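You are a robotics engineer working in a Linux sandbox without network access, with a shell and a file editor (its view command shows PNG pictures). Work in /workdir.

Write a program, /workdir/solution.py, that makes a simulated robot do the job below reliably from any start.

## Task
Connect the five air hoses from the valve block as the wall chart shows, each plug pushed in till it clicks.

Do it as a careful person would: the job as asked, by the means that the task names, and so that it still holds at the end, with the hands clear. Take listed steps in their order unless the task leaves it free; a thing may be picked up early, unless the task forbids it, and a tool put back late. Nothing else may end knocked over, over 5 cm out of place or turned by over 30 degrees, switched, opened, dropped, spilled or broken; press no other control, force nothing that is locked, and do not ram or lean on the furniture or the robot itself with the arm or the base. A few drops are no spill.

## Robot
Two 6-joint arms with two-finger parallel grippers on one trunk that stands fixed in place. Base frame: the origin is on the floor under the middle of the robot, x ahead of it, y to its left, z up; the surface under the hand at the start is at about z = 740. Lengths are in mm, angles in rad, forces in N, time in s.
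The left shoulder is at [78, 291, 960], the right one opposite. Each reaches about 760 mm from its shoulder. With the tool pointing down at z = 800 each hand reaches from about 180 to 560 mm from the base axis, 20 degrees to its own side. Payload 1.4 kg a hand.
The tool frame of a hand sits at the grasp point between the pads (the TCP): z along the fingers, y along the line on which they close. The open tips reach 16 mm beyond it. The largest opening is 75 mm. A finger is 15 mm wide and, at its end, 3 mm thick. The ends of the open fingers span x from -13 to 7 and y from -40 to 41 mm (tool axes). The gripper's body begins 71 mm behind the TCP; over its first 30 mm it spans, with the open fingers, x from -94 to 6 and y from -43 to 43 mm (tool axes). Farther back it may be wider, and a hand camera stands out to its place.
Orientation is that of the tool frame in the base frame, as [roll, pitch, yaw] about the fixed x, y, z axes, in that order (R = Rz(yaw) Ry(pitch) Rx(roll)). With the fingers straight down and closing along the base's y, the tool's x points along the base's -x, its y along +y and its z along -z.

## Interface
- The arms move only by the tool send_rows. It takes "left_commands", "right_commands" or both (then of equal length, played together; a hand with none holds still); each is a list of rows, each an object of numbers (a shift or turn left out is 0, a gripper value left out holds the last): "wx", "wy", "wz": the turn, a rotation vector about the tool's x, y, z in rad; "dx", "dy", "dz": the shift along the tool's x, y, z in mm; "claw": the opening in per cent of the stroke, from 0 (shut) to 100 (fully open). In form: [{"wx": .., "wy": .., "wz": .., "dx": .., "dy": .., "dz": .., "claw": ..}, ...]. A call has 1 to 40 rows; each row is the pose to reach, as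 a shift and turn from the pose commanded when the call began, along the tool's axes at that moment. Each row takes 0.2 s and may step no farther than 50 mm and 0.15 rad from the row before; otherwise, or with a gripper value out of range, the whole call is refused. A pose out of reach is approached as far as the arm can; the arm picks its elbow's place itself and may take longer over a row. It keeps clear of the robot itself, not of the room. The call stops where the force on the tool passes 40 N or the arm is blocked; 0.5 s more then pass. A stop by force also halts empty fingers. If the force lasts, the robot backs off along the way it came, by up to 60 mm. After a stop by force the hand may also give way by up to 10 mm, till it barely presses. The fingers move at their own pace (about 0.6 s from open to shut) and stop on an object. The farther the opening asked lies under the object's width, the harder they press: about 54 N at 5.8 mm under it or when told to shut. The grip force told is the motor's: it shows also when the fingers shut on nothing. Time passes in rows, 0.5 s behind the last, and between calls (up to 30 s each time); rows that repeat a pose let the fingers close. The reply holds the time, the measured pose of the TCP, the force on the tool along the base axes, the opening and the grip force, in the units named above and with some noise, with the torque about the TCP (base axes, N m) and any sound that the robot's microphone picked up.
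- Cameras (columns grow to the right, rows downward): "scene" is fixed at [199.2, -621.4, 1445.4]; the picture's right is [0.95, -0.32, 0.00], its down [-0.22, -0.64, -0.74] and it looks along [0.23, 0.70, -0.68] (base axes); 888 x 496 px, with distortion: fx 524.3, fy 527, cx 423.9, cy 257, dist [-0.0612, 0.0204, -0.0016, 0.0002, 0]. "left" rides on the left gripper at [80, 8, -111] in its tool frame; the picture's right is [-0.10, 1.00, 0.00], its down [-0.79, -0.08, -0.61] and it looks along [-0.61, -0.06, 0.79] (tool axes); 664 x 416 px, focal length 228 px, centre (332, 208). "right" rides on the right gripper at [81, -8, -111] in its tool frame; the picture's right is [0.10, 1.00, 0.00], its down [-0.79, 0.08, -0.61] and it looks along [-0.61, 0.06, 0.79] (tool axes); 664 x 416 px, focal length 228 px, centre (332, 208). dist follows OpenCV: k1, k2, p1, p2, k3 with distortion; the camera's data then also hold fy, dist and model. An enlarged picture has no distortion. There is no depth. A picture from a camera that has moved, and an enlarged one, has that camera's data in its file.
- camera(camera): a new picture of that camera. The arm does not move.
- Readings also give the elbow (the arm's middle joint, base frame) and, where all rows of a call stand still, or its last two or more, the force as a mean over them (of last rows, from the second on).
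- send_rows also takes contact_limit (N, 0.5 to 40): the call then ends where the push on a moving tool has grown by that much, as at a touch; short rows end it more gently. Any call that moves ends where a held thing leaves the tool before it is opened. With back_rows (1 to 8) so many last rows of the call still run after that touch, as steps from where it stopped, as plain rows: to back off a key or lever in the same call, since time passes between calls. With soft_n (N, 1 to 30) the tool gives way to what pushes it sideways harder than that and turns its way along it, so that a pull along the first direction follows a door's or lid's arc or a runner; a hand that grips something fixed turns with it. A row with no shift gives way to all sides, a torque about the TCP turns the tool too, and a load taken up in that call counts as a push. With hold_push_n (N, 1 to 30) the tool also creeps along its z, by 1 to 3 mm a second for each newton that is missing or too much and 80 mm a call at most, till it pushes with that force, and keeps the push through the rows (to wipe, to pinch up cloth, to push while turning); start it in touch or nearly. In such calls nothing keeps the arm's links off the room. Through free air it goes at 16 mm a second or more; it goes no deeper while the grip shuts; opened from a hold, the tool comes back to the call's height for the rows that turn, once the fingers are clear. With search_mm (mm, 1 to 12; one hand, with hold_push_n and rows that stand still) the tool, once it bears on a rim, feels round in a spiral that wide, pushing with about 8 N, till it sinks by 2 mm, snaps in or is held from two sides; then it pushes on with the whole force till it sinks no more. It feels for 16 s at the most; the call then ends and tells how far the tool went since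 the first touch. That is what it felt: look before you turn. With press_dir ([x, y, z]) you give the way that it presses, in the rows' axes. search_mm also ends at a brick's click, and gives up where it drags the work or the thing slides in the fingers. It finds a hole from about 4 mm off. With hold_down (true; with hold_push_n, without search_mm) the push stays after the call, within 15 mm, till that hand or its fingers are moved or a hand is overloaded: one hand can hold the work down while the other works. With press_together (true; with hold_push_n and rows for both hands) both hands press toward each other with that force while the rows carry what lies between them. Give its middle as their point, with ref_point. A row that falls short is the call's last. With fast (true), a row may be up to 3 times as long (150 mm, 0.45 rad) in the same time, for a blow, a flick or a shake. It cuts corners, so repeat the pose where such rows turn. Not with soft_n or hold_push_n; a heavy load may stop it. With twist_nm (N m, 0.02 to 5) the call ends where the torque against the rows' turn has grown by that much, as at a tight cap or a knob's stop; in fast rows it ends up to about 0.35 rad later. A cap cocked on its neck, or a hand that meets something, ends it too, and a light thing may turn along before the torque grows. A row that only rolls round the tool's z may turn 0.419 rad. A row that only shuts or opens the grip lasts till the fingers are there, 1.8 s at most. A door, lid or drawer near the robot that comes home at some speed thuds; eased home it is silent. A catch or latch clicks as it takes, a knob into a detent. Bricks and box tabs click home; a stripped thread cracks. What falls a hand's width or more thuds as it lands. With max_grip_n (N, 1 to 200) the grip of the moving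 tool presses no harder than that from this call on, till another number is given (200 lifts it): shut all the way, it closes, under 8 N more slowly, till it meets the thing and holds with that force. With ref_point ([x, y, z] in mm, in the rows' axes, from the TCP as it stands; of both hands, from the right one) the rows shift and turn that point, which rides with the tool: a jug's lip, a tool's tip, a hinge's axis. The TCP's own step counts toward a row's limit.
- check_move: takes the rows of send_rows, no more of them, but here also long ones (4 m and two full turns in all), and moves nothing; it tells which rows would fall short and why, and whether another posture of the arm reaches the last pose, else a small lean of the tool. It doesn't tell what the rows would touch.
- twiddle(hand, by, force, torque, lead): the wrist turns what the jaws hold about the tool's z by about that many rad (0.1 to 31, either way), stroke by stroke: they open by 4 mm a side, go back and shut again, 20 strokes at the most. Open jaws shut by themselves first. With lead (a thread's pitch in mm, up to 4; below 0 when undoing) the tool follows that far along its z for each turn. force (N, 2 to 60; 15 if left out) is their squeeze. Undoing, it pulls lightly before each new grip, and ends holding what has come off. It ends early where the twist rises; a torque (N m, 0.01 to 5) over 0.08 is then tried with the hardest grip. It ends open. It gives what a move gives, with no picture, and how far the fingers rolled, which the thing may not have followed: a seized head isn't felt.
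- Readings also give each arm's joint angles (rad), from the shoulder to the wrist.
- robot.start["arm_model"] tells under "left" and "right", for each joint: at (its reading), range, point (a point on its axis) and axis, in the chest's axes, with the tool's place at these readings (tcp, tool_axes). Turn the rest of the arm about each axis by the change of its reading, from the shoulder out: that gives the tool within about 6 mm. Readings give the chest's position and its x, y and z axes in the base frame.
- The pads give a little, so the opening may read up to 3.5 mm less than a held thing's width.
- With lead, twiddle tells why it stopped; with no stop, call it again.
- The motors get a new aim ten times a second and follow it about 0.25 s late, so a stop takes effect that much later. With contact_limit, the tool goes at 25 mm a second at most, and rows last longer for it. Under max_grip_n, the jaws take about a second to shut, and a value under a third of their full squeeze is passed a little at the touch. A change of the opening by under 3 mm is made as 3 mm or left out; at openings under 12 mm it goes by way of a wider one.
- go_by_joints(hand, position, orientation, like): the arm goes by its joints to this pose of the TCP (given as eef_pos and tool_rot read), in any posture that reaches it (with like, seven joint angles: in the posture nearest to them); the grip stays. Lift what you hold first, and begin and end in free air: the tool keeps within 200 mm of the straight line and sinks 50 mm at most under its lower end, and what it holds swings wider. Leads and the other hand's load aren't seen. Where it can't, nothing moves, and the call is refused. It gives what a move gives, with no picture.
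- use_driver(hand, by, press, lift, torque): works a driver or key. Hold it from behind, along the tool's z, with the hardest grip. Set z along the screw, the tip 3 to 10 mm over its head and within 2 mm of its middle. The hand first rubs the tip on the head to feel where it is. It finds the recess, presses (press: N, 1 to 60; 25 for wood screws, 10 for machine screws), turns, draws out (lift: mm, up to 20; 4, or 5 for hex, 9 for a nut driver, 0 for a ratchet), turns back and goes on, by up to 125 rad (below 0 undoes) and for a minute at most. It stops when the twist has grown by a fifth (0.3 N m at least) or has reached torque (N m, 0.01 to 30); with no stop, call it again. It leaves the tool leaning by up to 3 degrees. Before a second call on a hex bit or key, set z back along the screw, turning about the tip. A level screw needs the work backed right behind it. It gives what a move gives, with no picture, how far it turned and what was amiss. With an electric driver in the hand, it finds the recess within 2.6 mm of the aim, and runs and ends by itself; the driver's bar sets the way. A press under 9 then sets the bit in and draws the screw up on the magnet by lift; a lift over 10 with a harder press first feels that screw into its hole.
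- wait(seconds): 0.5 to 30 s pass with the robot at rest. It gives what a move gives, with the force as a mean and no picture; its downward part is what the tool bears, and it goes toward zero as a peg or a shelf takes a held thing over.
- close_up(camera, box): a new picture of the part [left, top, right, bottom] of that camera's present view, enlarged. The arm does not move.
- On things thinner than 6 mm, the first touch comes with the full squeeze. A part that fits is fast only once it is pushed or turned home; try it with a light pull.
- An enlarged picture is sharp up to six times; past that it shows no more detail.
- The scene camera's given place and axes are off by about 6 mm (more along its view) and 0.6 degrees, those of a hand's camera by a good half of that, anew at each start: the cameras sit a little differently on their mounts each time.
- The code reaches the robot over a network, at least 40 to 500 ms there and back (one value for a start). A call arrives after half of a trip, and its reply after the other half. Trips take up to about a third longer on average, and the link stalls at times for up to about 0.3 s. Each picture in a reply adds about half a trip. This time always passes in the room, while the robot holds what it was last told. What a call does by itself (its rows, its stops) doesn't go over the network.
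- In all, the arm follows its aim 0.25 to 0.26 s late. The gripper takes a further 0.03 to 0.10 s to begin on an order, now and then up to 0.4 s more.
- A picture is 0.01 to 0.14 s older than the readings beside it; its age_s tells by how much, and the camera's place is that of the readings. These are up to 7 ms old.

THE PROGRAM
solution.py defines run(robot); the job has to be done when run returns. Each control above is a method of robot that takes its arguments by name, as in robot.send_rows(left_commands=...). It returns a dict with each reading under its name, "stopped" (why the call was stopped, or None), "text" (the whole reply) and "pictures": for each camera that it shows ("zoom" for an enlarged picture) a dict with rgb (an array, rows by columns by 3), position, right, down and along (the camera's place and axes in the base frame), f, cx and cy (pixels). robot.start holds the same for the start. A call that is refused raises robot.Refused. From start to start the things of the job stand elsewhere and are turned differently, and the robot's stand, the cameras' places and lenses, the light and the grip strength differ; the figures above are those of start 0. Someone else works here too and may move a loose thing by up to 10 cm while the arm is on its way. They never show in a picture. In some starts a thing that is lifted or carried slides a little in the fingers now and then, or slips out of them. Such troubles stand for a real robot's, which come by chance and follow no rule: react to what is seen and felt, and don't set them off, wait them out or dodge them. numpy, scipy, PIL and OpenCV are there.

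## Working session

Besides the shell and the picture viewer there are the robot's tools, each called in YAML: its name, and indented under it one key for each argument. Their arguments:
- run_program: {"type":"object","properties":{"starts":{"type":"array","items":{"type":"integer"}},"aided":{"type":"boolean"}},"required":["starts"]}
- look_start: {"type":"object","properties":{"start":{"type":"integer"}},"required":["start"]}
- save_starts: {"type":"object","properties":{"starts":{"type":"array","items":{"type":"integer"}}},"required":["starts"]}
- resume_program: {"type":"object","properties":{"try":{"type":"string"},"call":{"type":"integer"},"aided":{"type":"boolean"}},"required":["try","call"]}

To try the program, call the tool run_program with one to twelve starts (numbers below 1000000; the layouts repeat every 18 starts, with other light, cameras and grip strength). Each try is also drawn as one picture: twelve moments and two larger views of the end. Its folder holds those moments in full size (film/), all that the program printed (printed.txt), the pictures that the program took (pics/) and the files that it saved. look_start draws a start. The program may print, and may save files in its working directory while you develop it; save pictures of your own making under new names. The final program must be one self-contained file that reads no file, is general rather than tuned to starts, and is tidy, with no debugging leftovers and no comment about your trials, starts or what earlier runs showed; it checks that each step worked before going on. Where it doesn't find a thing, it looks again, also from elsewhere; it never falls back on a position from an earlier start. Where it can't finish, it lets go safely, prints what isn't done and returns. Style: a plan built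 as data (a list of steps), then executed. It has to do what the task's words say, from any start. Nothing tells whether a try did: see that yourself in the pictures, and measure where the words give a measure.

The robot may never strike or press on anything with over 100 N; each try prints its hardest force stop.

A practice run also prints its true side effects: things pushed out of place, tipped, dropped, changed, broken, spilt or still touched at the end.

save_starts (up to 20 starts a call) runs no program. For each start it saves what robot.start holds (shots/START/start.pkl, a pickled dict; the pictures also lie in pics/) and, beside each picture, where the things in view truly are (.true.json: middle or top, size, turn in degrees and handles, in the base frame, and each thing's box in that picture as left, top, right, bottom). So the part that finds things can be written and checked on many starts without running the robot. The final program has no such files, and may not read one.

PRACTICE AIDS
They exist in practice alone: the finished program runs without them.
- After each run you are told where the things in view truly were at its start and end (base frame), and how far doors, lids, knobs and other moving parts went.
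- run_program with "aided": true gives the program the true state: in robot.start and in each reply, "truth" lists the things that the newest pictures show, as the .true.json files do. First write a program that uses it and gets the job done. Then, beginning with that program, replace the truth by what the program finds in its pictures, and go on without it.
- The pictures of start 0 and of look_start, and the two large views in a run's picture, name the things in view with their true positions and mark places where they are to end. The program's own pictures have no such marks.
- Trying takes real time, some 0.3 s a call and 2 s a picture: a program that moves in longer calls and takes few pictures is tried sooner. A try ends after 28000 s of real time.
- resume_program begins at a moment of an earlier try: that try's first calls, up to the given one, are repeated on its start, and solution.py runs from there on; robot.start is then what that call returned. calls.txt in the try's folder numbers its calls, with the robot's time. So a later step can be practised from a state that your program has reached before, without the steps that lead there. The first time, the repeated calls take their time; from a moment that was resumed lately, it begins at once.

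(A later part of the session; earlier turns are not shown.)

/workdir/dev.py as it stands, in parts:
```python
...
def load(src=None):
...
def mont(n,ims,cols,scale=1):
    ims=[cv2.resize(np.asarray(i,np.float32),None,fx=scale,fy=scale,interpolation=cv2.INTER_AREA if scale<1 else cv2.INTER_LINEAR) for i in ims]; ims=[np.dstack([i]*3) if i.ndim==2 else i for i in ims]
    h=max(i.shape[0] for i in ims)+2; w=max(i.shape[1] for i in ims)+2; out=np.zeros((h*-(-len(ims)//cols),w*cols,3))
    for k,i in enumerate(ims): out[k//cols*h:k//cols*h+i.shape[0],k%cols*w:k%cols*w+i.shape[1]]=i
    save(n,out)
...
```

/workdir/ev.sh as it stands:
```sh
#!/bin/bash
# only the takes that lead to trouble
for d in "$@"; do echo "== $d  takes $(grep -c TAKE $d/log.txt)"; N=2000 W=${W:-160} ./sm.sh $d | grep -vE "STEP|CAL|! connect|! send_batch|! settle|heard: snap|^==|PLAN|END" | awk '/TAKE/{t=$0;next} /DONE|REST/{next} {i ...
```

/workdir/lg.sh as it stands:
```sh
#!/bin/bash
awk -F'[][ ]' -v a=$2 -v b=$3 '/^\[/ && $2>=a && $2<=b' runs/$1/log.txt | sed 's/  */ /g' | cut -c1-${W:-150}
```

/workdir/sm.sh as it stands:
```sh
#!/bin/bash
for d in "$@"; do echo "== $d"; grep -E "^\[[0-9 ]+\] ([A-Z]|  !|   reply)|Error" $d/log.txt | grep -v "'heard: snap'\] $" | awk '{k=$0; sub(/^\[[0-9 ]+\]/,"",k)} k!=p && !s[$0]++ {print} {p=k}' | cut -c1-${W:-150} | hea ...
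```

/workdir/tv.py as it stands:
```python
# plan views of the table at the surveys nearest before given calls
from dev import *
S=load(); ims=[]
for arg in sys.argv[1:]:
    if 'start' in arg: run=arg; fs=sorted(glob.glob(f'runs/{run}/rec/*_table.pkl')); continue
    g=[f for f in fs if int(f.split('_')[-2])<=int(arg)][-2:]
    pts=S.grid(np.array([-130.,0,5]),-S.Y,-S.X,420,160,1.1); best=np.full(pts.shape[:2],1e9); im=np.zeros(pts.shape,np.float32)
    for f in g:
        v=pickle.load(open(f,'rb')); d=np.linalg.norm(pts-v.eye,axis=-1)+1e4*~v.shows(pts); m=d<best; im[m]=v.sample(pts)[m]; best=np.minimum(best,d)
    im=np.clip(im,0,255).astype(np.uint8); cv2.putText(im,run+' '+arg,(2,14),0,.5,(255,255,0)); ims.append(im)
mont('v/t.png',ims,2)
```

run_program:
  starts: [8,12,13,15,27,19,21,22,28,32]

```text
start 8: the program ran to its end; ended at 1510 s after 882 calls; force stops 0; side effects: none; picture: runs/029_start8/film.png
truly, at the start (base frame, mm): yellow air hose middle [434.0, -44.0, 743.0]; yellow hose plug middle [408.0, 180.0, 747.0], turned -175.0 degrees; yellow hose plug middle [454.0, -268.0, 747.0], turned 4.0 degrees; blue air hose middle [482.0, 116.0, 744.0]; blue hose plug middle [508.0, 338.0, 747.0], turned -11.0 degrees; blue hose plug middle [460.0, -106.0, 747.0], turned 168.0 degrees; green air hose middle [285.0, -1.0, 743.0]; green hose plug middle [300.0, 224.0, 747.0], turned 176.0 degrees; green hose plug middle [266.0, -226.0, 747.0], turned -4.0 degrees; red air hose middle [352.0, 88.0, 743.0]; red hose plug middle [363.0, 313.0, 747.0], turned 177.0 degrees; red hose plug middle [337.0, -137.0, 747.0], turned -3.0 degrees; white air hose middle [459.0, 14.0, 746.0]; white hose plug middle [380.0, 187.0, 750.0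], turned 77.0 degrees; white hose plug middle [432.0, -202.0, 747.0], turned 171.0 degrees
truly, at the end (base frame, mm): yellow air hose middle [428.0, 10.0, 758.0]; yellow hose plug middle [535.0, 122.0, 782.0], turned -93.0 degrees; yellow hose plug middle [535.0, -100.0, 782.0], turned 87.0 degrees; blue air hose middle [485.0, 167.0, 775.0]; blue hose plug middle [535.0, 349.0, 782.0], turned -88.0 degrees; blue hose plug middle [535.0, 86.0, 782.0], turned -89.0 degrees; green air hose middle [452.0, -95.0, 761.0]; green hose plug middle [535.0, 50.0, 781.0], turned 99.0 degrees; green hose plug middle [535.0, -256.0, 782.0], turned 88.0 degrees; red air hose middle [429.0, 132.0, 764.0]; red hose plug middle [533.0, 220.0, 782.0], turned 93.0 degrees; red hose plug middle [535.0, 14.0, 782.0], turned 83.0 degrees; white air hose middle [482.0, -32.0, 779.0]; white hose plug middle [535.0, -22.0, 782.0], turned 89.0 degrees; white hose plug middle [535.0, -177.0, 782.0], turned -94.0 degrees; copper nozzle middle [425.0, -640.0, 875.0], turned -90.0 degrees
All five hoses are connected as the chart shows.

start 12: the program ran to its end; ended at 647 s after 452 calls; force stops 0; side effects: none; picture: runs/029_start12/film.png
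truly, at the start (base frame, mm): yellow air hose middle [299.0, 24.0, 743.0]; yellow hose plug middle [271.0, 248.0, 747.0], turned -171.0 degrees; yellow hose plug middle [345.0, -196.0, 747.0], turned 17.0 degrees; blue air hose middle [457.0, -36.0, 743.0]; blue hose plug middle [463.0, 189.0, 747.0], turned 178.0 degrees; blue hose plug middle [446.0, -262.0, 747.0], turned -2.0 degrees; green air hose middle [229.0, -138.0, 743.0]; green hose plug middle [235.0, 87.0, 747.0], turned 178.0 degrees; green hose plug middle [218.0, -364.0, 747.0], turned -2.0 degrees; red air hose middle [359.0, 35.0, 745.0]; red hose plug middle [417.0, 252.0, 747.0], turned -14.0 degrees; red hose plug middle [303.0, -183.0, 747.0], turned 159.0 degrees; white air hose middle [364.0, -85.0, 743.0]; white hose plug middle [366.0, 140.0, 747.0], turned 177.0 degrees; white hose plug middle [357.0, -310.0, 747.0], turned -1.0 degrees
truly, at the end (base frame, mm): yellow air hose middle [378.0, -91.0, 759.0]; yellow hose plug middle [485.0, 22.0, 782.0], turned 90.0 degrees; yellow hose plug middle [485.0, -200.0, 782.0], turned 93.0 degrees; blue air hose middle [443.0, 96.0, 761.0]; blue hose plug middle [485.0, 250.0, 782.0], turned -88.0 degrees; blue hose plug middle [485.0, -14.0, 782.0], turned 91.0 degrees; green air hose middle [396.0, -203.0, 766.0]; green hose plug middle [485.0, -50.0, 782.0], turned 86.0 degrees; green hose plug middle [485.0, -356.0, 782.0], turned 95.0 degrees; red air hose middle [401.0, -25.0, 762.0]; red hose plug middle [485.0, 120.0, 782.0], turned 91.0 degrees; red hose plug middle [485.0, -86.0, 782.0], turned 86.0 degrees; white air hose middle [397.0, -218.0, 779.0]; white hose plug middle [485.0, -122.0, 782.0], turned 91.0 degrees; white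 hose plug middle [486.0, -278.0, 782.0], turned -90.0 degrees; green board pack middle [225.0, 540.0, 750.0], turned -86.0 degrees
All five hoses are connected as the chart shows.

start 13: the program ran to its end; ended at 782 s after 404 calls; force stops 0; side effects: none; picture: runs/029_start13/film.png
truly, at the start (base frame, mm): yellow air hose middle [358.0, 20.0, 743.0]; yellow hose plug middle [376.0, 241.0, 747.0], turned -176.0 degrees; yellow hose plug middle [336.0, -203.0, 747.0], turned -5.0 degrees; blue air hose middle [438.0, -135.0, 743.0]; blue hose plug middle [461.0, 90.0, 747.0], turned 174.0 degrees; blue hose plug middle [411.0, -359.0, 747.0], turned -7.0 degrees; green air hose middle [279.0, -139.0, 743.0]; green hose plug middle [227.0, 81.0, 747.0], turned -168.0 degrees; green hose plug middle [321.0, -360.0, 747.0], turned 8.0 degrees; red air hose middle [297.0, -47.0, 744.0]; red hose plug middle [313.0, 176.0, 747.0], turned 179.0 degrees; red hose plug middle [220.0, -252.0, 747.0], turned -35.0 degrees; white air hose middle [367.0, 24.0, 744.0]; white hose plug middle [332.0, 247.0, 747.0], turned -177.0 degrees; white hose plug middle [404.0, -199.0, 747.0], turned 9.0 degrees; scrap tray middle [405.0, -550.0, 751.0], turned -90.0 degrees
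truly, at the end (base frame, mm): yellow air hose middle [387.0, -93.0, 759.0]; yellow hose plug middle [485.0, 22.0, 782.0], turned 91.0 degrees; yellow hose plug middle [485.0, -200.0, 782.0], turned -90.0 degrees; blue air hose middle [431.0, 88.0, 760.0]; blue hose plug middle [485.0, 250.0, 782.0], turned -90.0 degrees; blue hose plug middle [485.0, -14.0, 782.0], turned 88.0 degrees; green air hose middle [396.0, -202.0, 765.0]; green hose plug middle [485.0, -50.0, 782.0], turned 91.0 degrees; green hose plug middle [485.0, -356.0, 782.0], turned 91.0 degrees; red air hose middle [375.0, 17.0, 761.0]; red hose plug middle [485.0, 120.0, 782.0], turned 87.0 degrees; red hose plug middle [485.0, -86.0, 782.0], turned 91.0 degrees; white air hose middle [407.0, -162.0, 756.0]; white hose plug middle [485.0, -122.0, 782.0], turned 89.0 degrees; white hose plug middle [485.0, -278.0, 782.0], turned -91.0 degrees; green board pack middle [225.0, 540.0, 750.0], turned -86.0 degrees
All five hoses are connected as the chart shows.

start 15: the program ran to its end; ended at 1247 s after 725 calls; force stops 1, the hardest at 46 N; side effects: none; picture: runs/029_start15/film.png
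truly, at the start (base frame, mm): yellow air hose middle [392.0, -23.0, 743.0]; yellow hose plug middle [399.0, 203.0, 747.0], turned 178.0 degrees; yellow hose plug middle [379.0, -248.0, 747.0], turned -3.0 degrees; blue air hose middle [462.0, 106.0, 744.0]; blue hose plug middle [435.0, 330.0, 747.0], turned -176.0 degrees; blue hose plug middle [485.0, -118.0, 747.0], turned 13.0 degrees; green air hose middle [304.0, 142.0, 743.0]; green hose plug middle [330.0, 366.0, 747.0], turned 173.0 degrees; green hose plug middle [273.0, -82.0, 747.0], turned -7.0 degrees; red air hose middle [479.0, -91.0, 743.0]; red hose plug middle [508.0, 132.0, 747.0], turned 172.0 degrees; red hose plug middle [445.0, -314.0, 747.0], turned -8.0 degrees; white air hose middle [460.0, 141.0, 743.0]; white hose plug middle [482.0, 365.0, 747.0], turned 175.0 degrees; white hose plug middle [436.0, -82.0, 747.0], turned -6.0 degrees; copper nozzle middle [425.0, -640.0, 875.0], turned -90.0 degrees
truly, at the end (base frame, mm): yellow air hose middle [428.0, 16.0, 760.0]; yellow hose plug middle [535.0, 122.0, 782.0], turned 90.0 degrees; yellow hose plug middle [535.0, -100.0, 782.0], turned 90.0 degrees; blue air hose middle [462.0, 187.0, 760.0]; blue hose plug middle [535.0, 350.0, 782.0], turned 91.0 degrees; blue hose plug middle [535.0, 86.0, 782.0], turned 88.0 degrees; green air hose middle [447.0, -100.0, 766.0]; green hose plug middle [534.0, 51.0, 782.0], turned 85.0 degrees; green hose plug middle [535.0, -256.0, 782.0], turned 90.0 degrees; red air hose middle [490.0, 89.0, 780.0]; red hose plug middle [534.0, 220.0, 782.0], turned -88.0 degrees; red hose plug middle [534.0, 14.0, 782.0], turned 85.0 degrees; white air hose middle [496.0, -36.0, 770.0]; white hose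 plug middle [535.0, -22.0, 782.0], turned 90.0 degrees; white hose plug middle [535.0, -177.0, 782.0], turned -91.0 degrees; copper nozzle middle [425.0, -640.0, 875.0], turned -90.0 degrees
All five hoses are connected as the chart shows.

start 27: the program ran to its end; ended at 937 s after 568 calls; force stops 0; side effects: none; picture: runs/029_start27/film.png
truly, at the start (base frame, mm): yellow air hose middle [385.0, 190.0, 743.0]; yellow hose plug middle [362.0, 414.0, 747.0], turned -175.0 degrees; yellow hose plug middle [404.0, -35.0, 747.0], turned 5.0 degrees; blue air hose middle [495.0, -14.0, 743.0]; blue hose plug middle [474.0, 210.0, 747.0], turned 160.0 degrees; blue hose plug middle [511.0, -238.0, 747.0], turned 2.0 degrees; green air hose middle [385.0, -3.0, 744.0]; green hose plug middle [327.0, 214.0, 747.0], turned -169.0 degrees; green hose plug middle [436.0, -222.0, 747.0], turned 16.0 degrees; red air hose middle [346.0, 63.0, 743.0]; red hose plug middle [352.0, 287.0, 747.0], turned -179.0 degrees; red hose plug middle [332.0, -162.0, 747.0], turned -3.0 degrees; white air hose middle [441.0, 181.0, 746.0]; white hose plug middle [480.0, 374.0, 747.0], turned -177.0 degrees; white hose plug middle [275.0, 116.0, 747.0], turned -105.0 degrees
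truly, at the end (base frame, mm): yellow air hose middle [433.0, 68.0, 757.0]; yellow hose plug middle [535.0, 172.0, 782.0], turned -88.0 degrees; yellow hose plug middle [535.0, -50.0, 782.0], turned -90.0 degrees; blue air hose middle [484.0, 227.0, 776.0]; blue hose plug middle [535.0, 400.0, 782.0], turned -88.0 degrees; blue hose plug middle [535.0, 135.0, 782.0], turned 91.0 degrees; green air hose middle [452.0, -51.0, 756.0]; green hose plug middle [535.0, 100.0, 782.0], turned -92.0 degrees; green hose plug middle [536.0, -206.0, 782.0], turned -90.0 degrees; red air hose middle [426.0, 161.0, 760.0]; red hose plug middle [535.0, 270.0, 782.0], turned -91.0 degrees; red hose plug middle [535.0, 64.0, 782.0], turned 81.0 degrees; white air hose middle [495.0, -4.0, 780.0]; white hose plug middle [535.0, 28.0, 782.0], turned 90.0 degrees; white hose plug middle [535.0, -128.0, 782.0], turned 90.0 degrees; copper nozzle middle [425.0, -590.0, 875.0], turned -90.0 degrees
All five hoses are connected as the chart shows.

start 19: the program ran to its end; ended at 652 s after 411 calls; force stops 0; side effects: none; picture: runs/029_start19/film.png
truly, at the start (base frame, mm): yellow air hose middle [375.0, -149.0, 744.0]; yellow hose plug middle [331.0, 71.0, 747.0], turned 11.0 degrees; yellow hose plug middle [416.0, -370.0, 747.0], turned -172.0 degrees; blue air hose middle [383.0, -56.0, 743.0]; blue hose plug middle [420.0, 165.0, 747.0], turned 176.0 degrees; blue hose plug middle [338.0, -276.0, 747.0], turned -6.0 degrees; green air hose middle [264.0, 48.0, 743.0]; green hose plug middle [292.0, 272.0, 747.0], turned 172.0 degrees; green hose plug middle [231.0, -175.0, 747.0], turned -8.0 degrees; red air hose middle [299.0, -114.0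, 743.0]; red hose plug middle [291.0, 111.0, 747.0], turned -178.0 degrees; red hose plug middle [303.0, -340.0, 747.0], turned 1.0 degrees; white air hose middle [391.0, -6.0, 744.0]; white hose plug middle [369.0, 216.0, 747.0], turned 4.0 degrees; white hose plug middle [414.0, -226.0, 747.0], turned 179.0 degrees
truly, at the end (base frame, mm): yellow air hose middle [388.0, -111.0, 757.0]; yellow hose plug middle [485.0, 22.0, 782.0], turned 90.0 degrees; yellow hose plug middle [485.0, -200.0, 782.0], turned 89.0 degrees; blue air hose middle [386.0, 110.0, 762.0]; blue hose plug middle [485.0, 250.0, 782.0], turned 90.0 degrees; blue hose plug middle [485.0, -14.0, 782.0], turned 88.0 degrees; green air hose middle [397.0, -203.0, 764.0]; green hose plug middle [485.0, -50.0, 782.0], turned 93.0 degrees; green hose plug middle [485.0, -356.0, 782.0], turned 94.0 degrees; red air hose middle [376.0, 15.0, 760.0]; red hose plug middle [485.0, 120.0, 782.0], turned -89.0 degrees; red hose plug middle [485.0, -86.0, 782.0], turned 86.0 degrees; white air hose middle [391.0, -162.0, 756.0]; white hose plug middle [485.0, -122.0, 782.0], turned -92.0 degrees; white hose plug middle [486.0, -278.0, 782.0], turned -90.0 degrees; green board pack middle [225.0, 540.0, 750.0], turned -86.0 degrees
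All five hoses are connected as the chart shows.

start 21: the program ran to its end; ended at 857 s after 527 calls; force stops 1, the hardest at 46 N; side effects: none; picture: runs/029_start21/film.png
truly, at the start (base frame, mm): yellow air hose middle [398.0, 48.0, 743.0]; yellow hose plug middle [398.0, 274.0, 747.0], turned 180.0 degrees; yellow hose plug middle [420.0, -176.0, 747.0], turned 13.0 degrees; blue air hose middle [417.0, -39.0, 745.0]; blue hose plug middle [271.0, 89.0, 747.0], turned -107.0 degrees; blue hose plug middle [428.0, -244.0, 747.0], turned -13.0 degrees; green air hose middle [332.0, 135.0, 743.0]; green hose plug middle [327.0, 360.0, 747.0], turned -179.0 degrees; green hose plug middle [332.0, -91.0, 747.0], turned 0.0 degrees; red air hose middle [376.0, -75.0, 743.0]; red hose plug middle [373.0, 151.0, 747.0], turned -180.0 degrees; red hose plug middle [374.0, -301.0, 747.0], turned 0.0 degrees; white air hose middle [450.0, 78.0, 743.0]; white hose plug middle [494.0, 299.0, 747.0], turned 169.0 degrees; white hose plug middle [428.0, -145.0, 747.0], turned 1.0 degrees; copper nozzle middle [425.0, -640.0, 875.0], turned -90.0 degrees
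truly, at the end (base frame, mm): yellow air hose middle [443.0, 14.0, 757.0]; yellow hose plug middle [535.0, 122.0, 782.0], turned -88.0 degrees; yellow hose plug middle [535.0, -100.0, 782.0], turned -89.0 degrees; blue air hose middle [472.0, 231.0, 762.0]; blue hose plug middle [535.0, 350.0, 782.0], turned 87.0 degrees; blue hose plug middle [535.0, 85.0, 782.0], turned 92.0 degrees; green air hose middle [456.0, -103.0, 776.0]; green hose plug middle [533.0, 50.0, 782.0], turned 89.0 degrees; green hose plug middle [534.0, -256.0, 782.0], turned -91.0 degrees; red air hose middle [425.0, 116.0, 761.0]; red hose plug middle [535.0, 220.0, 782.0], turned 89.0 degrees; red hose plug middle [535.0, 14.0, 782.0], turned 86.0 degrees; white air hose middle [497.0, -27.0, 775.0]; white hose plug middle [535.0, -22.0, 782.0], turned 95.0 degrees; white hose plug middle [535.0, -177.0, 782.0], turned -93.0 degrees; copper nozzle middle [425.0, -640.0, 875.0], turned -90.0 degrees
All five hoses are connected as the chart shows.

start 22: the program ran to its end; ended at 1029 s after 657 calls; force stops 0; side effects: none; picture: runs/029_start22/film.png
truly, at the start (base frame, mm): yellow air hose middle [330.0, -21.0, 743.0]; yellow hose plug middle [300.0, 203.0, 747.0], turned -173.0 degrees; yellow hose plug middle [356.0, -245.0, 747.0], turned 7.0 degrees; blue air hose middle [404.0, -75.0, 745.0]; blue hose plug middle [343.0, 142.0, 747.0], turned -166.0 degrees; blue hose plug middle [458.0, -294.0, 747.0], turned 15.0 degrees; green air hose middle [243.0, -144.0, 743.0]; green hose plug middle [242.0, 82.0, 747.0], turned 180.0 degrees; green hose plug middle [240.0, -369.0, 747.0], turned 0.0 degrees; red air hose middle [348.0, -11.0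, 744.0]; red hose plug middle [400.0, 208.0, 747.0], turned 169.0 degrees; red hose plug middle [294.0, -230.0, 747.0], turned -11.0 degrees; white air hose middle [437.0, -8.0, 743.0]; white hose plug middle [460.0, 216.0, 747.0], turned 173.0 degrees; white hose plug middle [404.0, -232.0, 747.0], turned -7.0 degrees; scrap tray middle [405.0, -600.0, 751.0], turned -90.0 degrees
truly, at the end (base frame, mm): yellow air hose middle [385.0, -129.0, 765.0]; yellow hose plug middle [485.0, -28.0, 782.0], turned 90.0 degrees; yellow hose plug middle [485.0, -250.0, 782.0], turned -90.0 degrees; blue air hose middle [404.0, 45.0, 759.0]; blue hose plug middle [485.0, 200.0, 782.0], turned 88.0 degrees; blue hose plug middle [485.0, -64.0, 782.0], turned 89.0 degrees; green air hose middle [396.0, -253.0, 765.0]; green hose plug middle [485.0, -100.0, 782.0], turned 94.0 degrees; green hose plug middle [486.0, -406.0, 782.0], turned 91.0 degrees; red air hose middle [377.0, -41.0, 759.0]; red hose plug middle [485.0, 70.0, 782.0], turned 92.0 degrees; red hose plug middle [485.0, -136.0, 782.0], turned -88.0 degrees; white air hose middle [403.0, -244.0, 763.0]; white hose plug middle [486.0, -328.0, 782.0], turned 88.0 degrees; white hose plug middle [485.0, -172.0, 782.0], turned -82.0 degrees; green board pack middle [225.0, 490.0, 750.0], turned -86.0 degrees
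All five hoses are connected as the chart shows.

start 28: the program ran to its end; ended at 760 s after 543 calls; force stops 0; side effects: none; picture: runs/029_start28/film.png
truly, at the start (base frame, mm): yellow air hose middle [392.0, 118.0, 743.0]; yellow hose plug middle [382.0, 343.0, 747.0], turned -178.0 degrees; yellow hose plug middle [398.0, -107.0, 747.0], turned 2.0 degrees; blue air hose middle [465.0, 83.0, 743.0]; blue hose plug middle [436.0, 306.0, 747.0], turned -174.0 degrees; blue hose plug middle [489.0, -140.0, 747.0], turned 38.0 degrees; green air hose middle [336.0, -77.0, 743.0]; green hose plug middle [306.0, 146.0, 747.0], turned -173.0 degrees; green hose plug middle [362.0, -301.0, 747.0], turned 7.0 degrees; red air hose middle [367.0, -10.0, 743.0]; red hose plug middle [339.0, 214.0, 747.0], turned -173.0 degrees; red hose plug middle [391.0, -234.0, 747.0], turned 7.0 degrees; white air hose middle [477.0, -31.0, 744.0]; white hose plug middle [437.0, 190.0, 747.0], turned -172.0 degrees; white hose plug middle [514.0, -252.0, 747.0], turned 10.0 degrees; copper nozzle middle [425.0, -690.0, 875.0], turned -90.0 degrees
truly, at the end (base frame, mm): yellow air hose middle [433.0, -39.0, 760.0]; yellow hose plug middle [535.0, 72.0, 782.0], turned 84.0 degrees; yellow hose plug middle [535.0, -150.0, 782.0], turned -91.0 degrees; blue air hose middle [467.0, 129.0, 763.0]; blue hose plug middle [535.0, 300.0, 782.0], turned 91.0 degrees; blue hose plug middle [535.0, 36.0, 782.0], turned 94.0 degrees; green air hose middle [448.0, -142.0, 773.0]; green hose plug middle [535.0, 0.0, 782.0], turned 91.0 degrees; green hose plug middle [535.0, -306.0, 782.0], turned 92.0 degrees; red air hose middle [449.0, 47.0,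 772.0]; red hose plug middle [535.0, 170.0, 782.0], turned -91.0 degrees; red hose plug middle [535.0, -36.0, 782.0], turned 77.0 degrees; white air hose middle [460.0, -94.0, 763.0]; white hose plug middle [535.0, -72.0, 782.0], turned 89.0 degrees; white hose plug middle [535.0, -228.0, 782.0], turned -90.0 degrees; green board pack middle [275.0, 590.0, 750.0], turned -86.0 degrees
All five hoses are connected as the chart shows.

start 32: the program ran to its end; ended at 1034 s after 624 calls; force stops 0; side effects: none; picture: runs/029_start32/film.png
truly, at the start (base frame, mm): yellow air hose middle [408.0, 179.0, 743.0]; yellow hose plug middle [463.0, 397.0, 747.0], turned 166.0 degrees; yellow hose plug middle [348.0, -38.0, 747.0], turned -15.0 degrees; blue air hose middle [373.0, 133.0, 746.0]; blue hose plug middle [352.0, 355.0, 747.0], turned 1.0 degrees; blue hose plug middle [419.0, -88.0, 747.0], turned -173.0 degrees; green air hose middle [268.0, 140.0, 743.0]; green hose plug middle [304.0, 363.0, 747.0], turned 167.0 degrees; green hose plug middle [231.0, -82.0, 747.0], turned -10.0 degrees; red air hose middle [283.0, 6.0, 743.0]; red hose plug middle [312.0, 229.0, 747.0], turned 168.0 degrees; red hose plug middle [260.0, -218.0, 747.0], turned -5.0 degrees; white air hose middle [366.0, 41.0, 745.0]; white hose plug middle [242.0, 45.0, 747.0], turned -37.0 degrees; white hose plug middle [369.0, -141.0, 747.0], turned -19.0 degrees
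truly, at the end (base frame, mm): yellow air hose middle [417.0, 25.0, 758.0]; yellow hose plug middle [485.0, 122.0, 782.0], turned 85.0 degrees; yellow hose plug middle [485.0, -100.0, 782.0], turned -47.0 degrees; blue air hose middle [389.0, 211.0, 759.0]; blue hose plug middle [485.0, 350.0, 782.0], turned -90.0 degrees; blue hose plug middle [485.0, 86.0, 782.0], turned -90.0 degrees; green air hose middle [400.0, -95.0, 760.0]; green hose plug middle [485.0, 50.0, 782.0], turned 90.0 degrees; green hose plug middle [485.0, -256.0, 782.0], turned 92.0 degrees; red air hose middle [387.0, 140.0, 763.0]; red hose plug middle [485.0, 220.0, 782.0], turned 88.0 degrees; red hose plug middle [485.0, 14.0, 782.0], turned 91.0 degrees; white air hose middle [403.0, -67.0, 767.0]; white hose plug middle [485.0, -22.0, 782.0], turned -89.0 degrees; white hose plug middle [485.0, -178.0, 782.0], turned -90.0 degrees; copper nozzle middle [375.0, -640.0, 875.0], turned -90.0 degrees
All five hoses are connected as the chart shows.
```

```bash
cd /workdir; grep -h PLAN runs/029_*/log.txt | sed "s/[', ]\+/ /g"; M=30 W=150 ./ev.sh runs/029_start*
```

```text
[104 95] PLAN [ b3 b0 r5 r1 w6 w8 y2 y7 g4 g9 ] [ r>y r>w ]
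[107 143] PLAN [ b3 b0 w6 w8 y2 y7 r5 r1 g4 g9 ] [ w>y r>g ]
[110 108] PLAN [ b3 b0 r5 r1 w6 w8 y7 y2 g4 g9 ] [ b>w b>r ]
[112 112] PLAN [ w6 w8 y2 y7 b3 b0 r5 r1 g4 g9 ] [ y>b w>b ]
[102 100] PLAN [ b3 b0 w6 w8 g4 g9 y2 y7 r5 r1 ] [ r>y b>r b>g b>y b>w y>r ]
[108 96] PLAN [ b3 b0 w6 w8 r5 r1 y2 y7 g4 g9 ] [ b>r b>w r>y ]
[114 113] PLAN [ b3 b0 g4 g9 y2 y7 r5 r1 w6 w8 ] [ g>r w>g w>y b>w r>w g>w w>r ]
[145 124] PLAN [ w6 w8 b3 b0 y2 y7 r5 r1 g4 g9 ] [ w>b ]
[105 118] PLAN [ y7 y2 b3 b0 w6 w8 r5 r1 g4 g9 ] [ b>w w>b g>w w>g w>r ]
[102 107] PLAN [ r5 r1 g4 g9 b3 b0 w6 w8 y2 y7 ] [ b>w w>y w>b ]
== runs/029_start12  takes 11
[421 601] TAKE right green [-279. -303. 7.] yaw -95 (30, 0, 0, False)
[452 640] INSPECT [0, 1, 2, 3, 4, 5, 6, 7, 8, 9]
== runs/029_start13  takes 11
[369 711] TAKE right green [-173. -309. 7.] yaw -71 (30, 0, 0, False)
[404 767] INSPECT [0, 1, 2, 3, 4, 5, 6, 7, 8, 9]
== runs/029_start15  takes 19
[295 448] TAKE right white [-270. 187. 7.] yaw 143 (30, -7, -10, False)
[333 506] TUG right white [-66. -83. 7.] yaw -142 (30, 0, 0, True) [-220. -77.27 6.65]
[361 544] TUG right white [-105. -113. 7.] yaw -148 (15, 0, 0, True) [-220. -92.38 6.65]
[465 732] TAKE left yellow [-149. 138. 7.] yaw 78 (30, 0, 0, False)
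[491 782] reply send_rows ['stopped in row 11 (left hand): the force on the tool passed its limit at 46 N (the readings are from after the stop); t
[491 782] ! park Setback the left arm stopped in row 11 (left hand): the force on the tool passed its limit at 46 N (the readings are from after the
[497 785] TAKE left green [-218. 307. 7.] yaw 80 (30, 0, 0, False)
[518 833] reply send_rows ['stopped in row 10 (left hand): the arm was blocked; the commanded pose is now the measured one'] STOPPED
[691 1188] TAKE right green [-190. -220. 7.] yaw -56 (30, 0, 0, False)
[725 1236] INSPECT [0, 1, 2, 3, 4, 5, 6, 7, 8, 9]
== runs/029_start19  takes 11
[379 599] TAKE right green [-174. -159. 7.] yaw -52 (30, 0, 0, False)
[411 643] INSPECT [0, 1, 2, 3, 4, 5, 6, 7, 8, 9]
== runs/029_start21  takes 15
[203 286] TAKE right white [-109. -188. 7.] yaw -91 (30, -7, 10, False)
[224 332] reply send_rows ['stopped in row 10 (right hand): the arm was blocked; the commanded pose is now the measured one'] STOPPED
[350 559] TAKE right yellow [ -84. -209. 7.] yaw -64 (30, 0, 0, False)
[364 584] ! see_held Setback the yellow plug lies askew in the fingers 
[364 584] ! aim_error Setback the yellow plug lies askew in the fingers 
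[372 598] TAKE right yellow [-109. -226. 7.] yaw -64 (30, 0, 0, False)
[382 615] ! see_held Setback the yellow plug lies askew in the fingers 
[382 615] ! take_up Setback the yellow plug lies askew in the fingers 
[387 626] reply send_rows ['stopped in row 14 (right hand): the force on the tool passed its limit at 46 N (the readings are from after the stop); 
[387 626] ! park Setback the right arm stopped in row 14 (right hand): the force on the tool passed its limit at 46 N (the readings are from after t
[388 630] reply send_rows ['right hand out of reach, approached as far as the arm can: row 13 (row 13: joint 4 at its end (1 is at the shoulder); s
[388 630] ! park Setback the right arm fell short 
[392 630] TAKE right yellow [-105. -257. 7.] yaw -127 (15, 0, -15, True)
[405 653] ! take_up Setback the yellow plug is no longer where it was 
[492 803] TAKE left red [-182. 23. 7.] yaw 17 (30, 0, 0, False)
[527 849] INSPECT [0, 1, 2, 3, 4, 5, 6, 7, 8, 9]
== runs/029_start22  takes 23
[161 198] TAKE left white [-36. 303. 7.] yaw 81 (30, -27, 0, False)
[170 222] ! take_up Setback the white plug is no longer where it was 
[177 231] TAKE left white [-37. 306. 7.] yaw 81 (30, -27, -15, False)
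[206 274] ! see_held Setback the fingers do not hold the white plug, or not alone 
[206 274] ! take_up Setback the fingers do not hold the white plug, or not alone 
[213 281] TAKE right white [ -94. -119. 7.] yaw -94 (30, 0, 0, True)
[222 300] ! take_up Setback the white plug is no longer where it was 
[252 359] TAKE left white [-34. 297. 7.] yaw 78 (-15, 0, -30, True)
[254 369] ! take_up Setback the white plug has to be taken another way 
[260 377] TAKE left white [-33. 297. 7.] yaw 78 (-15, 0, -30, True)
[262 388] ! take_up Setback the white plug is no longer where it was 
[268 397] TAKE left white [-33. 297. 7.] yaw 79 (-15, 0, -30, True)
[270 408] ! take_up Setback the white plug has to be taken another way 
[276 416] TAKE left white [-33. 298. 7.] yaw 78 (-30, 0, -30, True)
[278 426] ! take_up Setback the white plug is no longer where it was 
[284 434] TAKE left white [-32. 297. 7.] yaw 78 (-30, 0, -30, True)
[286 445] ! take_up Setback the white plug is no longer where it was 
[292 453] TAKE left white [-32. 298. 7.] yaw 78 (-30, 0, -30, True)
[294 463] ! take_up Setback the white plug is no longer where it was 
[334 521] TAKE left red [-97. 298. 7.] yaw 80 (30, 0, 0, False)
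[341 536] reply send_rows ['heard: pop'] 
[472 731] TAKE right green [-258. -261. 7.] yaw -79 (30, 0, 0, False)
[509 784] INSPECT [1, 2, 3, 4, 5, 6, 7, 9]
[524 804] TAKE left blue [-74. 360. 7.] yaw 72 (30, 0, 0, False)
[556 842] TUG left white [-54. 189. 7.] yaw -109 (15, 0, 0, False) [-220. 58.25 6.65]
[560 857] ! tug Setback the white hose has to be taken elsewhere 
[564 864] TAKE left white [-33. 297. 7.] yaw 76 (-15, 0, -30, True)
[573 882] ! take_up Setback the white plug is no longer where it was 
[579 892] TAKE left white [-34. 299. 7.] yaw 73 (-15, 0, -30, True)
[581 906] ! take_up Setback the white plug has to be taken another way 
== runs/029_start27  takes 14
[452 732] TAKE left white [-108. -55. 7.] yaw -138 (15, 0, 0, True)
[483 770] TUG left white [-66. 26. 7.] yaw -172 (30, 0, 0, True) [-220. -22.82 6.65]
[529 862] TAKE right white [-256. -138. 7.] yaw 164 (30, 0, -20, False)
[568 925] INSPECT [0, 1, 2, 3, 4, 5, 6, 7, 8, 9]
== runs/029_start28  takes 14
[86 95] ! read_chart Setback the chart does not clearly match the rack 10
[102 107] ! read_chart Setback the chart does not clearly match the rack 11
[508 710] TAKE right green [-187. -303. 7.] yaw -71 (30, 0, 0, False)
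[543 751] INSPECT [0, 1, 2, 3, 4, 5, 6, 7, 8, 9]
== runs/029_start32  takes 19
[168 244] TAKE left blue [ -83. -128. 7.] yaw -86 (30, 0, 0, False)
[182 269] ! take_up Setback the blue plug is no longer where it was 
[190 277] TAKE left blue [ -84. -131. 7.] yaw -87 (30, 0, 0, False)
[204 303] ! take_up Setback the blue plug is no longer where it was 
[212 312] TAKE left blue [ -82. -131. 7.] yaw -86 (30, 0, 0, False)
[237 354] ! take_up Setback the blue plug is no longer where it was 
[244 362] TAKE left blue [ -82. -131. 7.] yaw -87 (30, 0, -10, False)
[265 396] ! take_up Setback the blue plug is no longer where it was 
[272 404] TAKE left blue [ -84. -132. 7.] yaw -85 (30, -7, 0, False)
[281 420] ! take_up Setback the blue plug is no longer where it was 
[288 428] TAKE left blue [ -84. -132. 7.] yaw -85 (15, 7, 0, False)
[306 458] ! see_held Setback the fingers do not hold the blue plug, or not alone 
[306 458] ! take_up Setback the fingers do not hold the blue plug, or not alone 
[558 918] TAKE right green [-174. -234. 7.] yaw -53 (30, 0, 0, False)
[589 965] INSPECT [0, 1, 2, 4, 5, 6, 7, 8, 9]
[592 965] TAKE left blue [-158. -59. 7.] yaw -112 (30, 0, 0, False)
[624 1022] INSPECT [0, 1, 2, 3, 4, 5, 6, 7, 8, 9]
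== runs/029_start8  takes 35
[290 436] TAKE left white [-81. -9. 7.] yaw -146 (15, 0, 0, True)
[292 443] ! take_up Setback the white plug is no longer where it was 
[301 451] TAKE left white [-81. -9. 7.] yaw -146 (0, 0, 0, False)
[308 470] ! take_up Setback the white plug is no longer where it was 
[326 497] TAKE left white [-163. 140. 7.] yaw 171 (15, 7, 0, True)
[328 500] ! take_up Setback the white plug is no longer where it was 
[457 679] TAKE right white [-169. 125. 7.] yaw 146 (30, -13, 0, False)
[459 688] ! take_up Setback the white plug has to be taken another way 
[565 892] TAKE left white [-71. -35. 7.] yaw -145 (0, 0, 0, False)
[567 901] ! take_up Setback the white plug is no longer where it was 
[573 911] TAKE right white [-72. -36. 7.] yaw -146 (30, 0, 0, True)
[582 927] ! take_up Setback the white plug is no longer where it was 
[588 934] TAKE left white [-70. -39. 7.] yaw -146 (-30, 0, 0, False)
[590 944] ! take_up Setback the white plug is no longer where it was 
[597 954] TAKE left white [-72. -40. 7.] yaw -145 (30, 7, 0, True)
[599 964] ! take_up Setback the white plug has to be taken another way 
[606 972] TAKE left white [-73. -40. 7.] yaw -145 (30, -7, 0, True)
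[615 989] ! take_up Setback the white plug is no longer where it was 
[621 997] TAKE left white [-72. -42. 7.] yaw -145 (-15, 7, 0, False)
[623 1006] ! take_up Setback the white plug is no longer where it was 
[632 1017] TAKE left white [-58. 64. 7.] yaw 106 (30, 0, 0, True)
[634 1026] ! take_up Setback the white plug is no longer where it was 
[684 1102] TAKE right white [-49. -90. 7.] yaw -19 (-30, -13, -15, True)
[686 1118] ! take_up Setback the white plug is no longer where it was 
[693 1128] TAKE right yellow [ -93. -301. 7.] yaw -77 (30, 0, 0, False)
[725 1188] INSPECT [0, 1, 2, 3, 4, 5, 6, 7, 9]
[729 1188] TAKE left white [-71. -38. 7.] yaw -147 (0, 0, 0, False)
[738 1222] ! take_up Setback the white plug is no longer where it was 
[744 1234] TAKE left white [-70. -35. 7.] yaw -160 (-30, 0, 0, False)
[746 1244] ! take_up Setback the white plug is no longer where it was 
```

```bash
cd /workdir && ./lg.sh 029_start15 484 493 | cut -c1-330; ./lg.sh 029_start15 515 521 | cut -c1-200;  ./lg.sh 029_start21 376 389 | cut -c1-200; ls runs/029_start15/pics | sed -n '1,3p'; ls runs/029_start15/film
```

```text
[484 765] fit 160 yellow [-29.98 73.06 43.81] [ 1. 0.01 -0.01] q 0.51 off [0.07 0.03 0.09]
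[484 765] held heel s 8.3 depth 6.8 y -0.0 tilt 31.5 skew 0.1 w 12.2
[484 765] hole [0. 1.19 0.61] tip [-0.38 1.29 1.58]
[484 765] miss [0. 0.08 0.81] []
[485 769] l 11 [-35.41 73.31 53.8 ] lead [-1. 4. -6. 6. -2. -1.] w 12.2 F [-2.0, -0.1, -2.8]
[485 769] push 12.0 depth 4.2 None
[486 769] fit 161 yellow [-25.38 73.23 43.83] [ 1. -0. -0.] q 0.51 off [ 0. -0.04 -0.08]
[486 769] held heel s 8.3 depth 6.8 y -0.1 tilt 31.8 skew -0.0 w 12.2
[487 774] reply send_rows ['heard: snap'] 
[487 774] l 15 [-29.38 72.95 52.66] lead [-2. -2. -5. 14. -7. -4.] w 12.2 F [-3.4, 0.9, -1.1]
[487 774] push 21.5 depth 10.4 snap
[488 776] l 9 [-29.8 73.27 52.98] lead [-2. 1. -2. 1. -6. -2.] w 12.2 F [-6.5, 2.5, 0.6]
[488 776] push -9.0 depth 9.9 None
[489 777] l 1 [-30.19 72.7 53.18] lead [-2. 2. -2. -1. -2. -1.] w 23.9 F [-2.2, 0.4, 0.8]
[490 779] l 4 [-34.34 74.06 78.03] lead [ -1. -11. -7. -2. -1. -0.] w 23.9 F [0.8, -0.4, -1.9]
[490 779] DONE yellow 2
[490 779] STEP green 4 attempt 0
[491 782] reply send_rows ['stopped in row 11 (left hand): the force on the tool passed its limit at 46 N (the readings are from after the stop); the 
[491 782] ! send_batch Setback the left arm stopped in row 11 (left hand): the force on the tool passed its limit at 46 N (the readings are from after
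[491 782] ! park Setback the left arm stopped in row 11 (left hand): the force on the tool passed its limit at 46 N (the readings are from after the s
[491 782] ! connect Setback the left arm stopped in row 11 (left hand): the force on the tool passed its limit at 46 N (the readings are from after th
[492 784] l 7 [-244.86 387.75 237.85] lead [-14. 8. 22. -36. -53. -21.] w 23.9 F [2.5, 0.8, 0.3]
[493 785] jump left [-2. 3. 7. -7. -3. 1.]
[493 785] STEP green 4 attempt 1
[515 822] fit 172 green [-36.47 43.98 47.12] [1. 0.02 0. ] q 0.39 off [ 0.14 -0.04 0.13]
[515 822] held heel s 9.1 depth 7.1 y -0.1 tilt 29.7 skew 0.1 w 12.2
[516 827] l 15 [-41.48 48.44 57.53] lead [ -0. 3. -0. -14. -18. 1.] w 12.2 F [-6.4, 2.9, 1.1]
[516 827] push 21.5 depth -3.3 None
[517 831] l 15 [-39.67 52.06 57.61] lead [ 1. 6. -6. -12. -5. 1.] w 12.2 F [-4.6, 1.0, 1.2]
[517 831] push 23.0 depth -1.6 None
[518 833] reply send_rows ['stopped in row 10 (left hand): the arm was blocked; the commanded pose is now the measured one'] STOPPED
[518 833] ! send_batch Setback the left arm stopped in row 10 (left hand): the arm was blocked; the commanded pose is now the measured one 
[518 833] push 26.0 depth -12.4 None
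[519 836] l 11 [-51.32 62.8 44.8 ] lead [ -2. -20. -12. 27. -17. -1.] w 12.2 F [-6.5, 2.5, -1.0]
[519 836] push -13.5 depth -13.1 None
[519 836] ! connect Setback the green plug has not clicked home 
[519 836] REST [-250. 291. 17.] yaw 90
[520 842] l 25 [-230.79 282.87 36.6 ] lead [-23. -43. -11. 123. 16. -34.] w 12.2 F [2.3, -0.5, 1.2]
[521 844] l 8 [-229.98 283.13 16.37] lead [-30. -21. 9. 73. 5. -33.] w 12.2 F [-4.8, -2.5, 16.9]
[376 608] r 1 [-111.16 -221.71 31.79] lead [-5. 5. -7. 6. -2. 1.] w 21.3 F [-5.4, -3.0, 1.0]
[376 608] settle [ 0.66 0.24 -0.39] [-0.17 -0.26 -0.03]
[377 610] r 8 [-111.09 -222.89 17.35] lead [ -1. 9. 2. -10. 0. 1.] w 20.9 F [-1.5, 0.6, 1.6]
[378 611] r 2 [-111.3 -222.12 17.04] lead [ 0. 13. 9. -24. 0. 1.] w 20.9 F [-2.0, -0.8, 3.8]
[378 611] settle [ 0.52 -0.18 2.85] [-0.07 0.14 -0.07]
[379 611] fit 134 yellow [-107.85 -231.89 6.76] [ 0.35 -0.93 -0.05] q 0.40 off [ 0.67 -1.46 -0.07]
[380 613] r 1 [-110.81 -222.11 17.23] lead [ 1. 14. 9. -22. -0. 3.] w 12.2 F [0.3, -0.2, 2.6]
[381 615] r 6 [-111.92 -222.19 53.59] lead [ -1. -10. 0. 1. 1. -1.] w 12.2 F [0.0, 0.2, -1.9]
[382 615] fit 135 yellow [-107.56 -232.27 42.83] [ 0.35 -0.93 -0.04] q 0.26 off [ 0.7 -0.39 -0.48]
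[382 615] ! see_held Setback the yellow plug lies askew in the fingers 
[382 615] ! take_up Setback the yellow plug lies askew in the fingers 
[382 615] ! connect Setback the yellow plug lies askew in the fingers 
[382 615] REST [-135. -252. 17.] yaw -60
[383 618] r 6 [-128.03 -246.88 50.49] lead [-4. 6. 8. 15. 4. -8.] w 12.2 F [0.2, 0.7, 2.2]
[384 620] r 8 [-126.92 -246.9 22.86] lead [-3. 9. 5. 22. 4. -8.] w 12.2 F [-0.4, 0.9, 0.3]
[385 621] r 1 [-129.16 -248.93 21.39] lead [-1. 5. 3. 16. 3. -6.] w 23.9 F [-0.5, 0.3, 1.3]
[386 623] r 4 [-129.51 -247.94 50.59] lead [-3. -6. -5. 12. 0. 0.] w 23.9 F [4.2, 1.4, -2.0]
[387 626] reply send_rows ['stopped in row 14 (right hand): the force on the tool passed its limit at 46 N (the readings are from after the stop); the
[387 626] ! send_batch Setback the right arm stopped in row 14 (right hand): the force on the tool passed its limit at 46 N (the readings are from aft
[387 626] ! park Setback the right arm stopped in row 14 (right hand): the force on the tool passed its limit at 46 N (the readings are from after the
[387 626] STEP yellow 7 attempt 3
[388 630] reply send_rows ['right hand out of reach, approached as far as the arm can: row 13 (row 13: joint 4 at its end (1 is at the shoulder); shor
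[388 630] ! send_batch Setback the right arm fell short 
[388 630] ! park Setback the right arm fell short 
[388 630] ! connect Setback the right arm fell short 
[389 630] jump right [-4. 5. 3. -3. -4. -4.]
[389 630] STEP yellow 7 attempt 4
000_left.json
000_left.png
000_right.json
00_0s.png
01_38s.png
02_86s.png
03_127s.png
04_184s.png
05_301s.png
06_418s.png
07_651s.png
08_761s.png
09_897s.png
10_1110s.png
11_1247s.png
```

```bash
cd /workdir && grep -h "stopped in row 11" runs/029_start15/log.txt | head -1 | cut -c1-900; grep -h "stopped in row 14" runs/029_start21/log.txt | head -1 | cut -c1-900; grep -h "right hand out of reach" runs/029_start21/log.txt | head -1 | cut -c1-900; python tv.py 029_start15 464 496 029_start21 371 391
```

```text
[491 782]    reply send_rows ['stopped in row 11 (left hand): the force on the tool passed its limit at 46 N (the readings are from after the stop); the commanded pose is now the measured one'] STOPPED
[387 626]    reply send_rows ['stopped in row 14 (right hand): the force on the tool passed its limit at 46 N (the readings are from after the stop); the commanded pose is now the measured one'] STOPPED
[388 630]    reply send_rows ['right hand out of reach, approached as far as the arm can: row 13 (row 13: joint 4 at its end (1 is at the shoulder); short by 20.0 mm and 0.052 rad)'] 
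```

View /workdir/v/t.png

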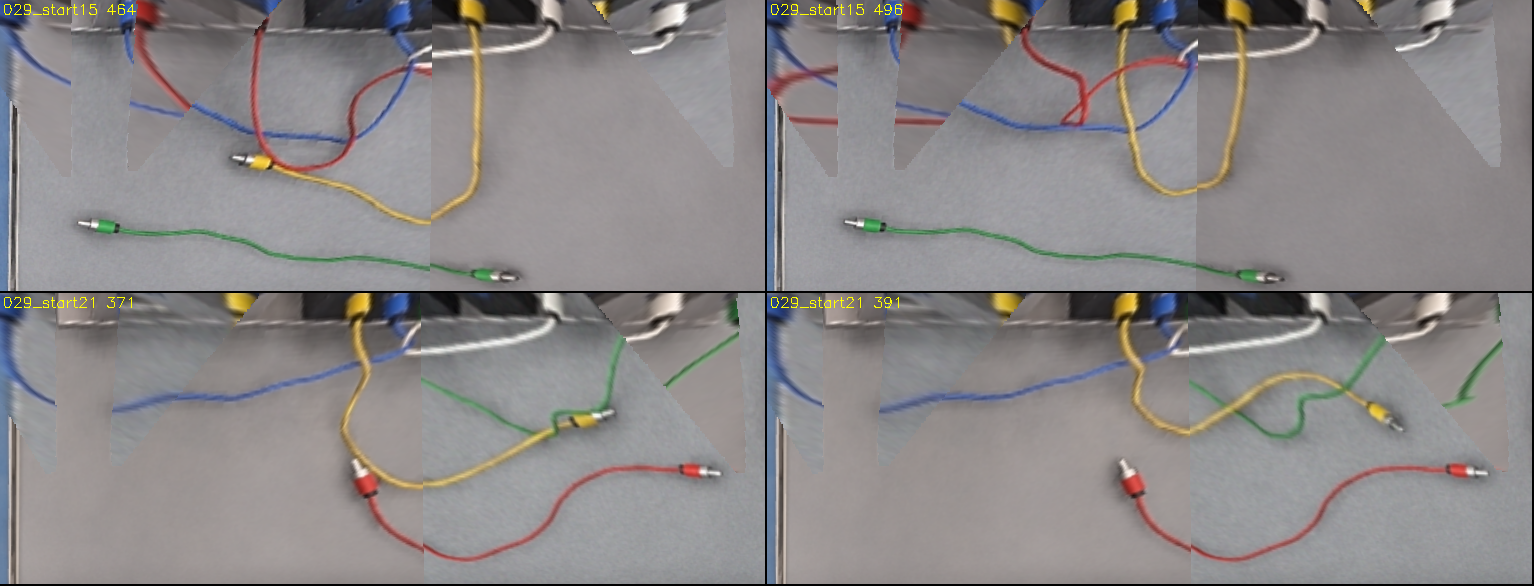

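```bash
cd /workdir && cat > rv.py <<'E'
# raw views of the records at given calls
from dev import *
S=load(); ims=[]
for arg in sys.argv[1:]:
    if 'start' in arg: run=arg; fs=sorted(glob.glob(f'runs/{run}/rec/*.pkl')); continue
    f=[f for f in fs if int(f.split('/')[-1].split('_')[1])<=int(arg)][-1]; o=pickle.load(open(f,'rb'))
    while not hasattr(o,'rgb'): o=o[0]
    im=cv2.resize(o.rgb.astype(np.uint8),(498,312),interpolation=cv2.INTER_AREA); cv2.putText(im,run+' '+f.split('/')[-1][5:-4],(2,14),0,.5,(255,255,0)); ims.append(im)
mont('v/t.png',ims,3)
E
python rv.py 029_start15 480 486 494 495 499 029_start21 364 379 382 391; ls runs/029_start15/pics | wc -l
```

```text
610
```

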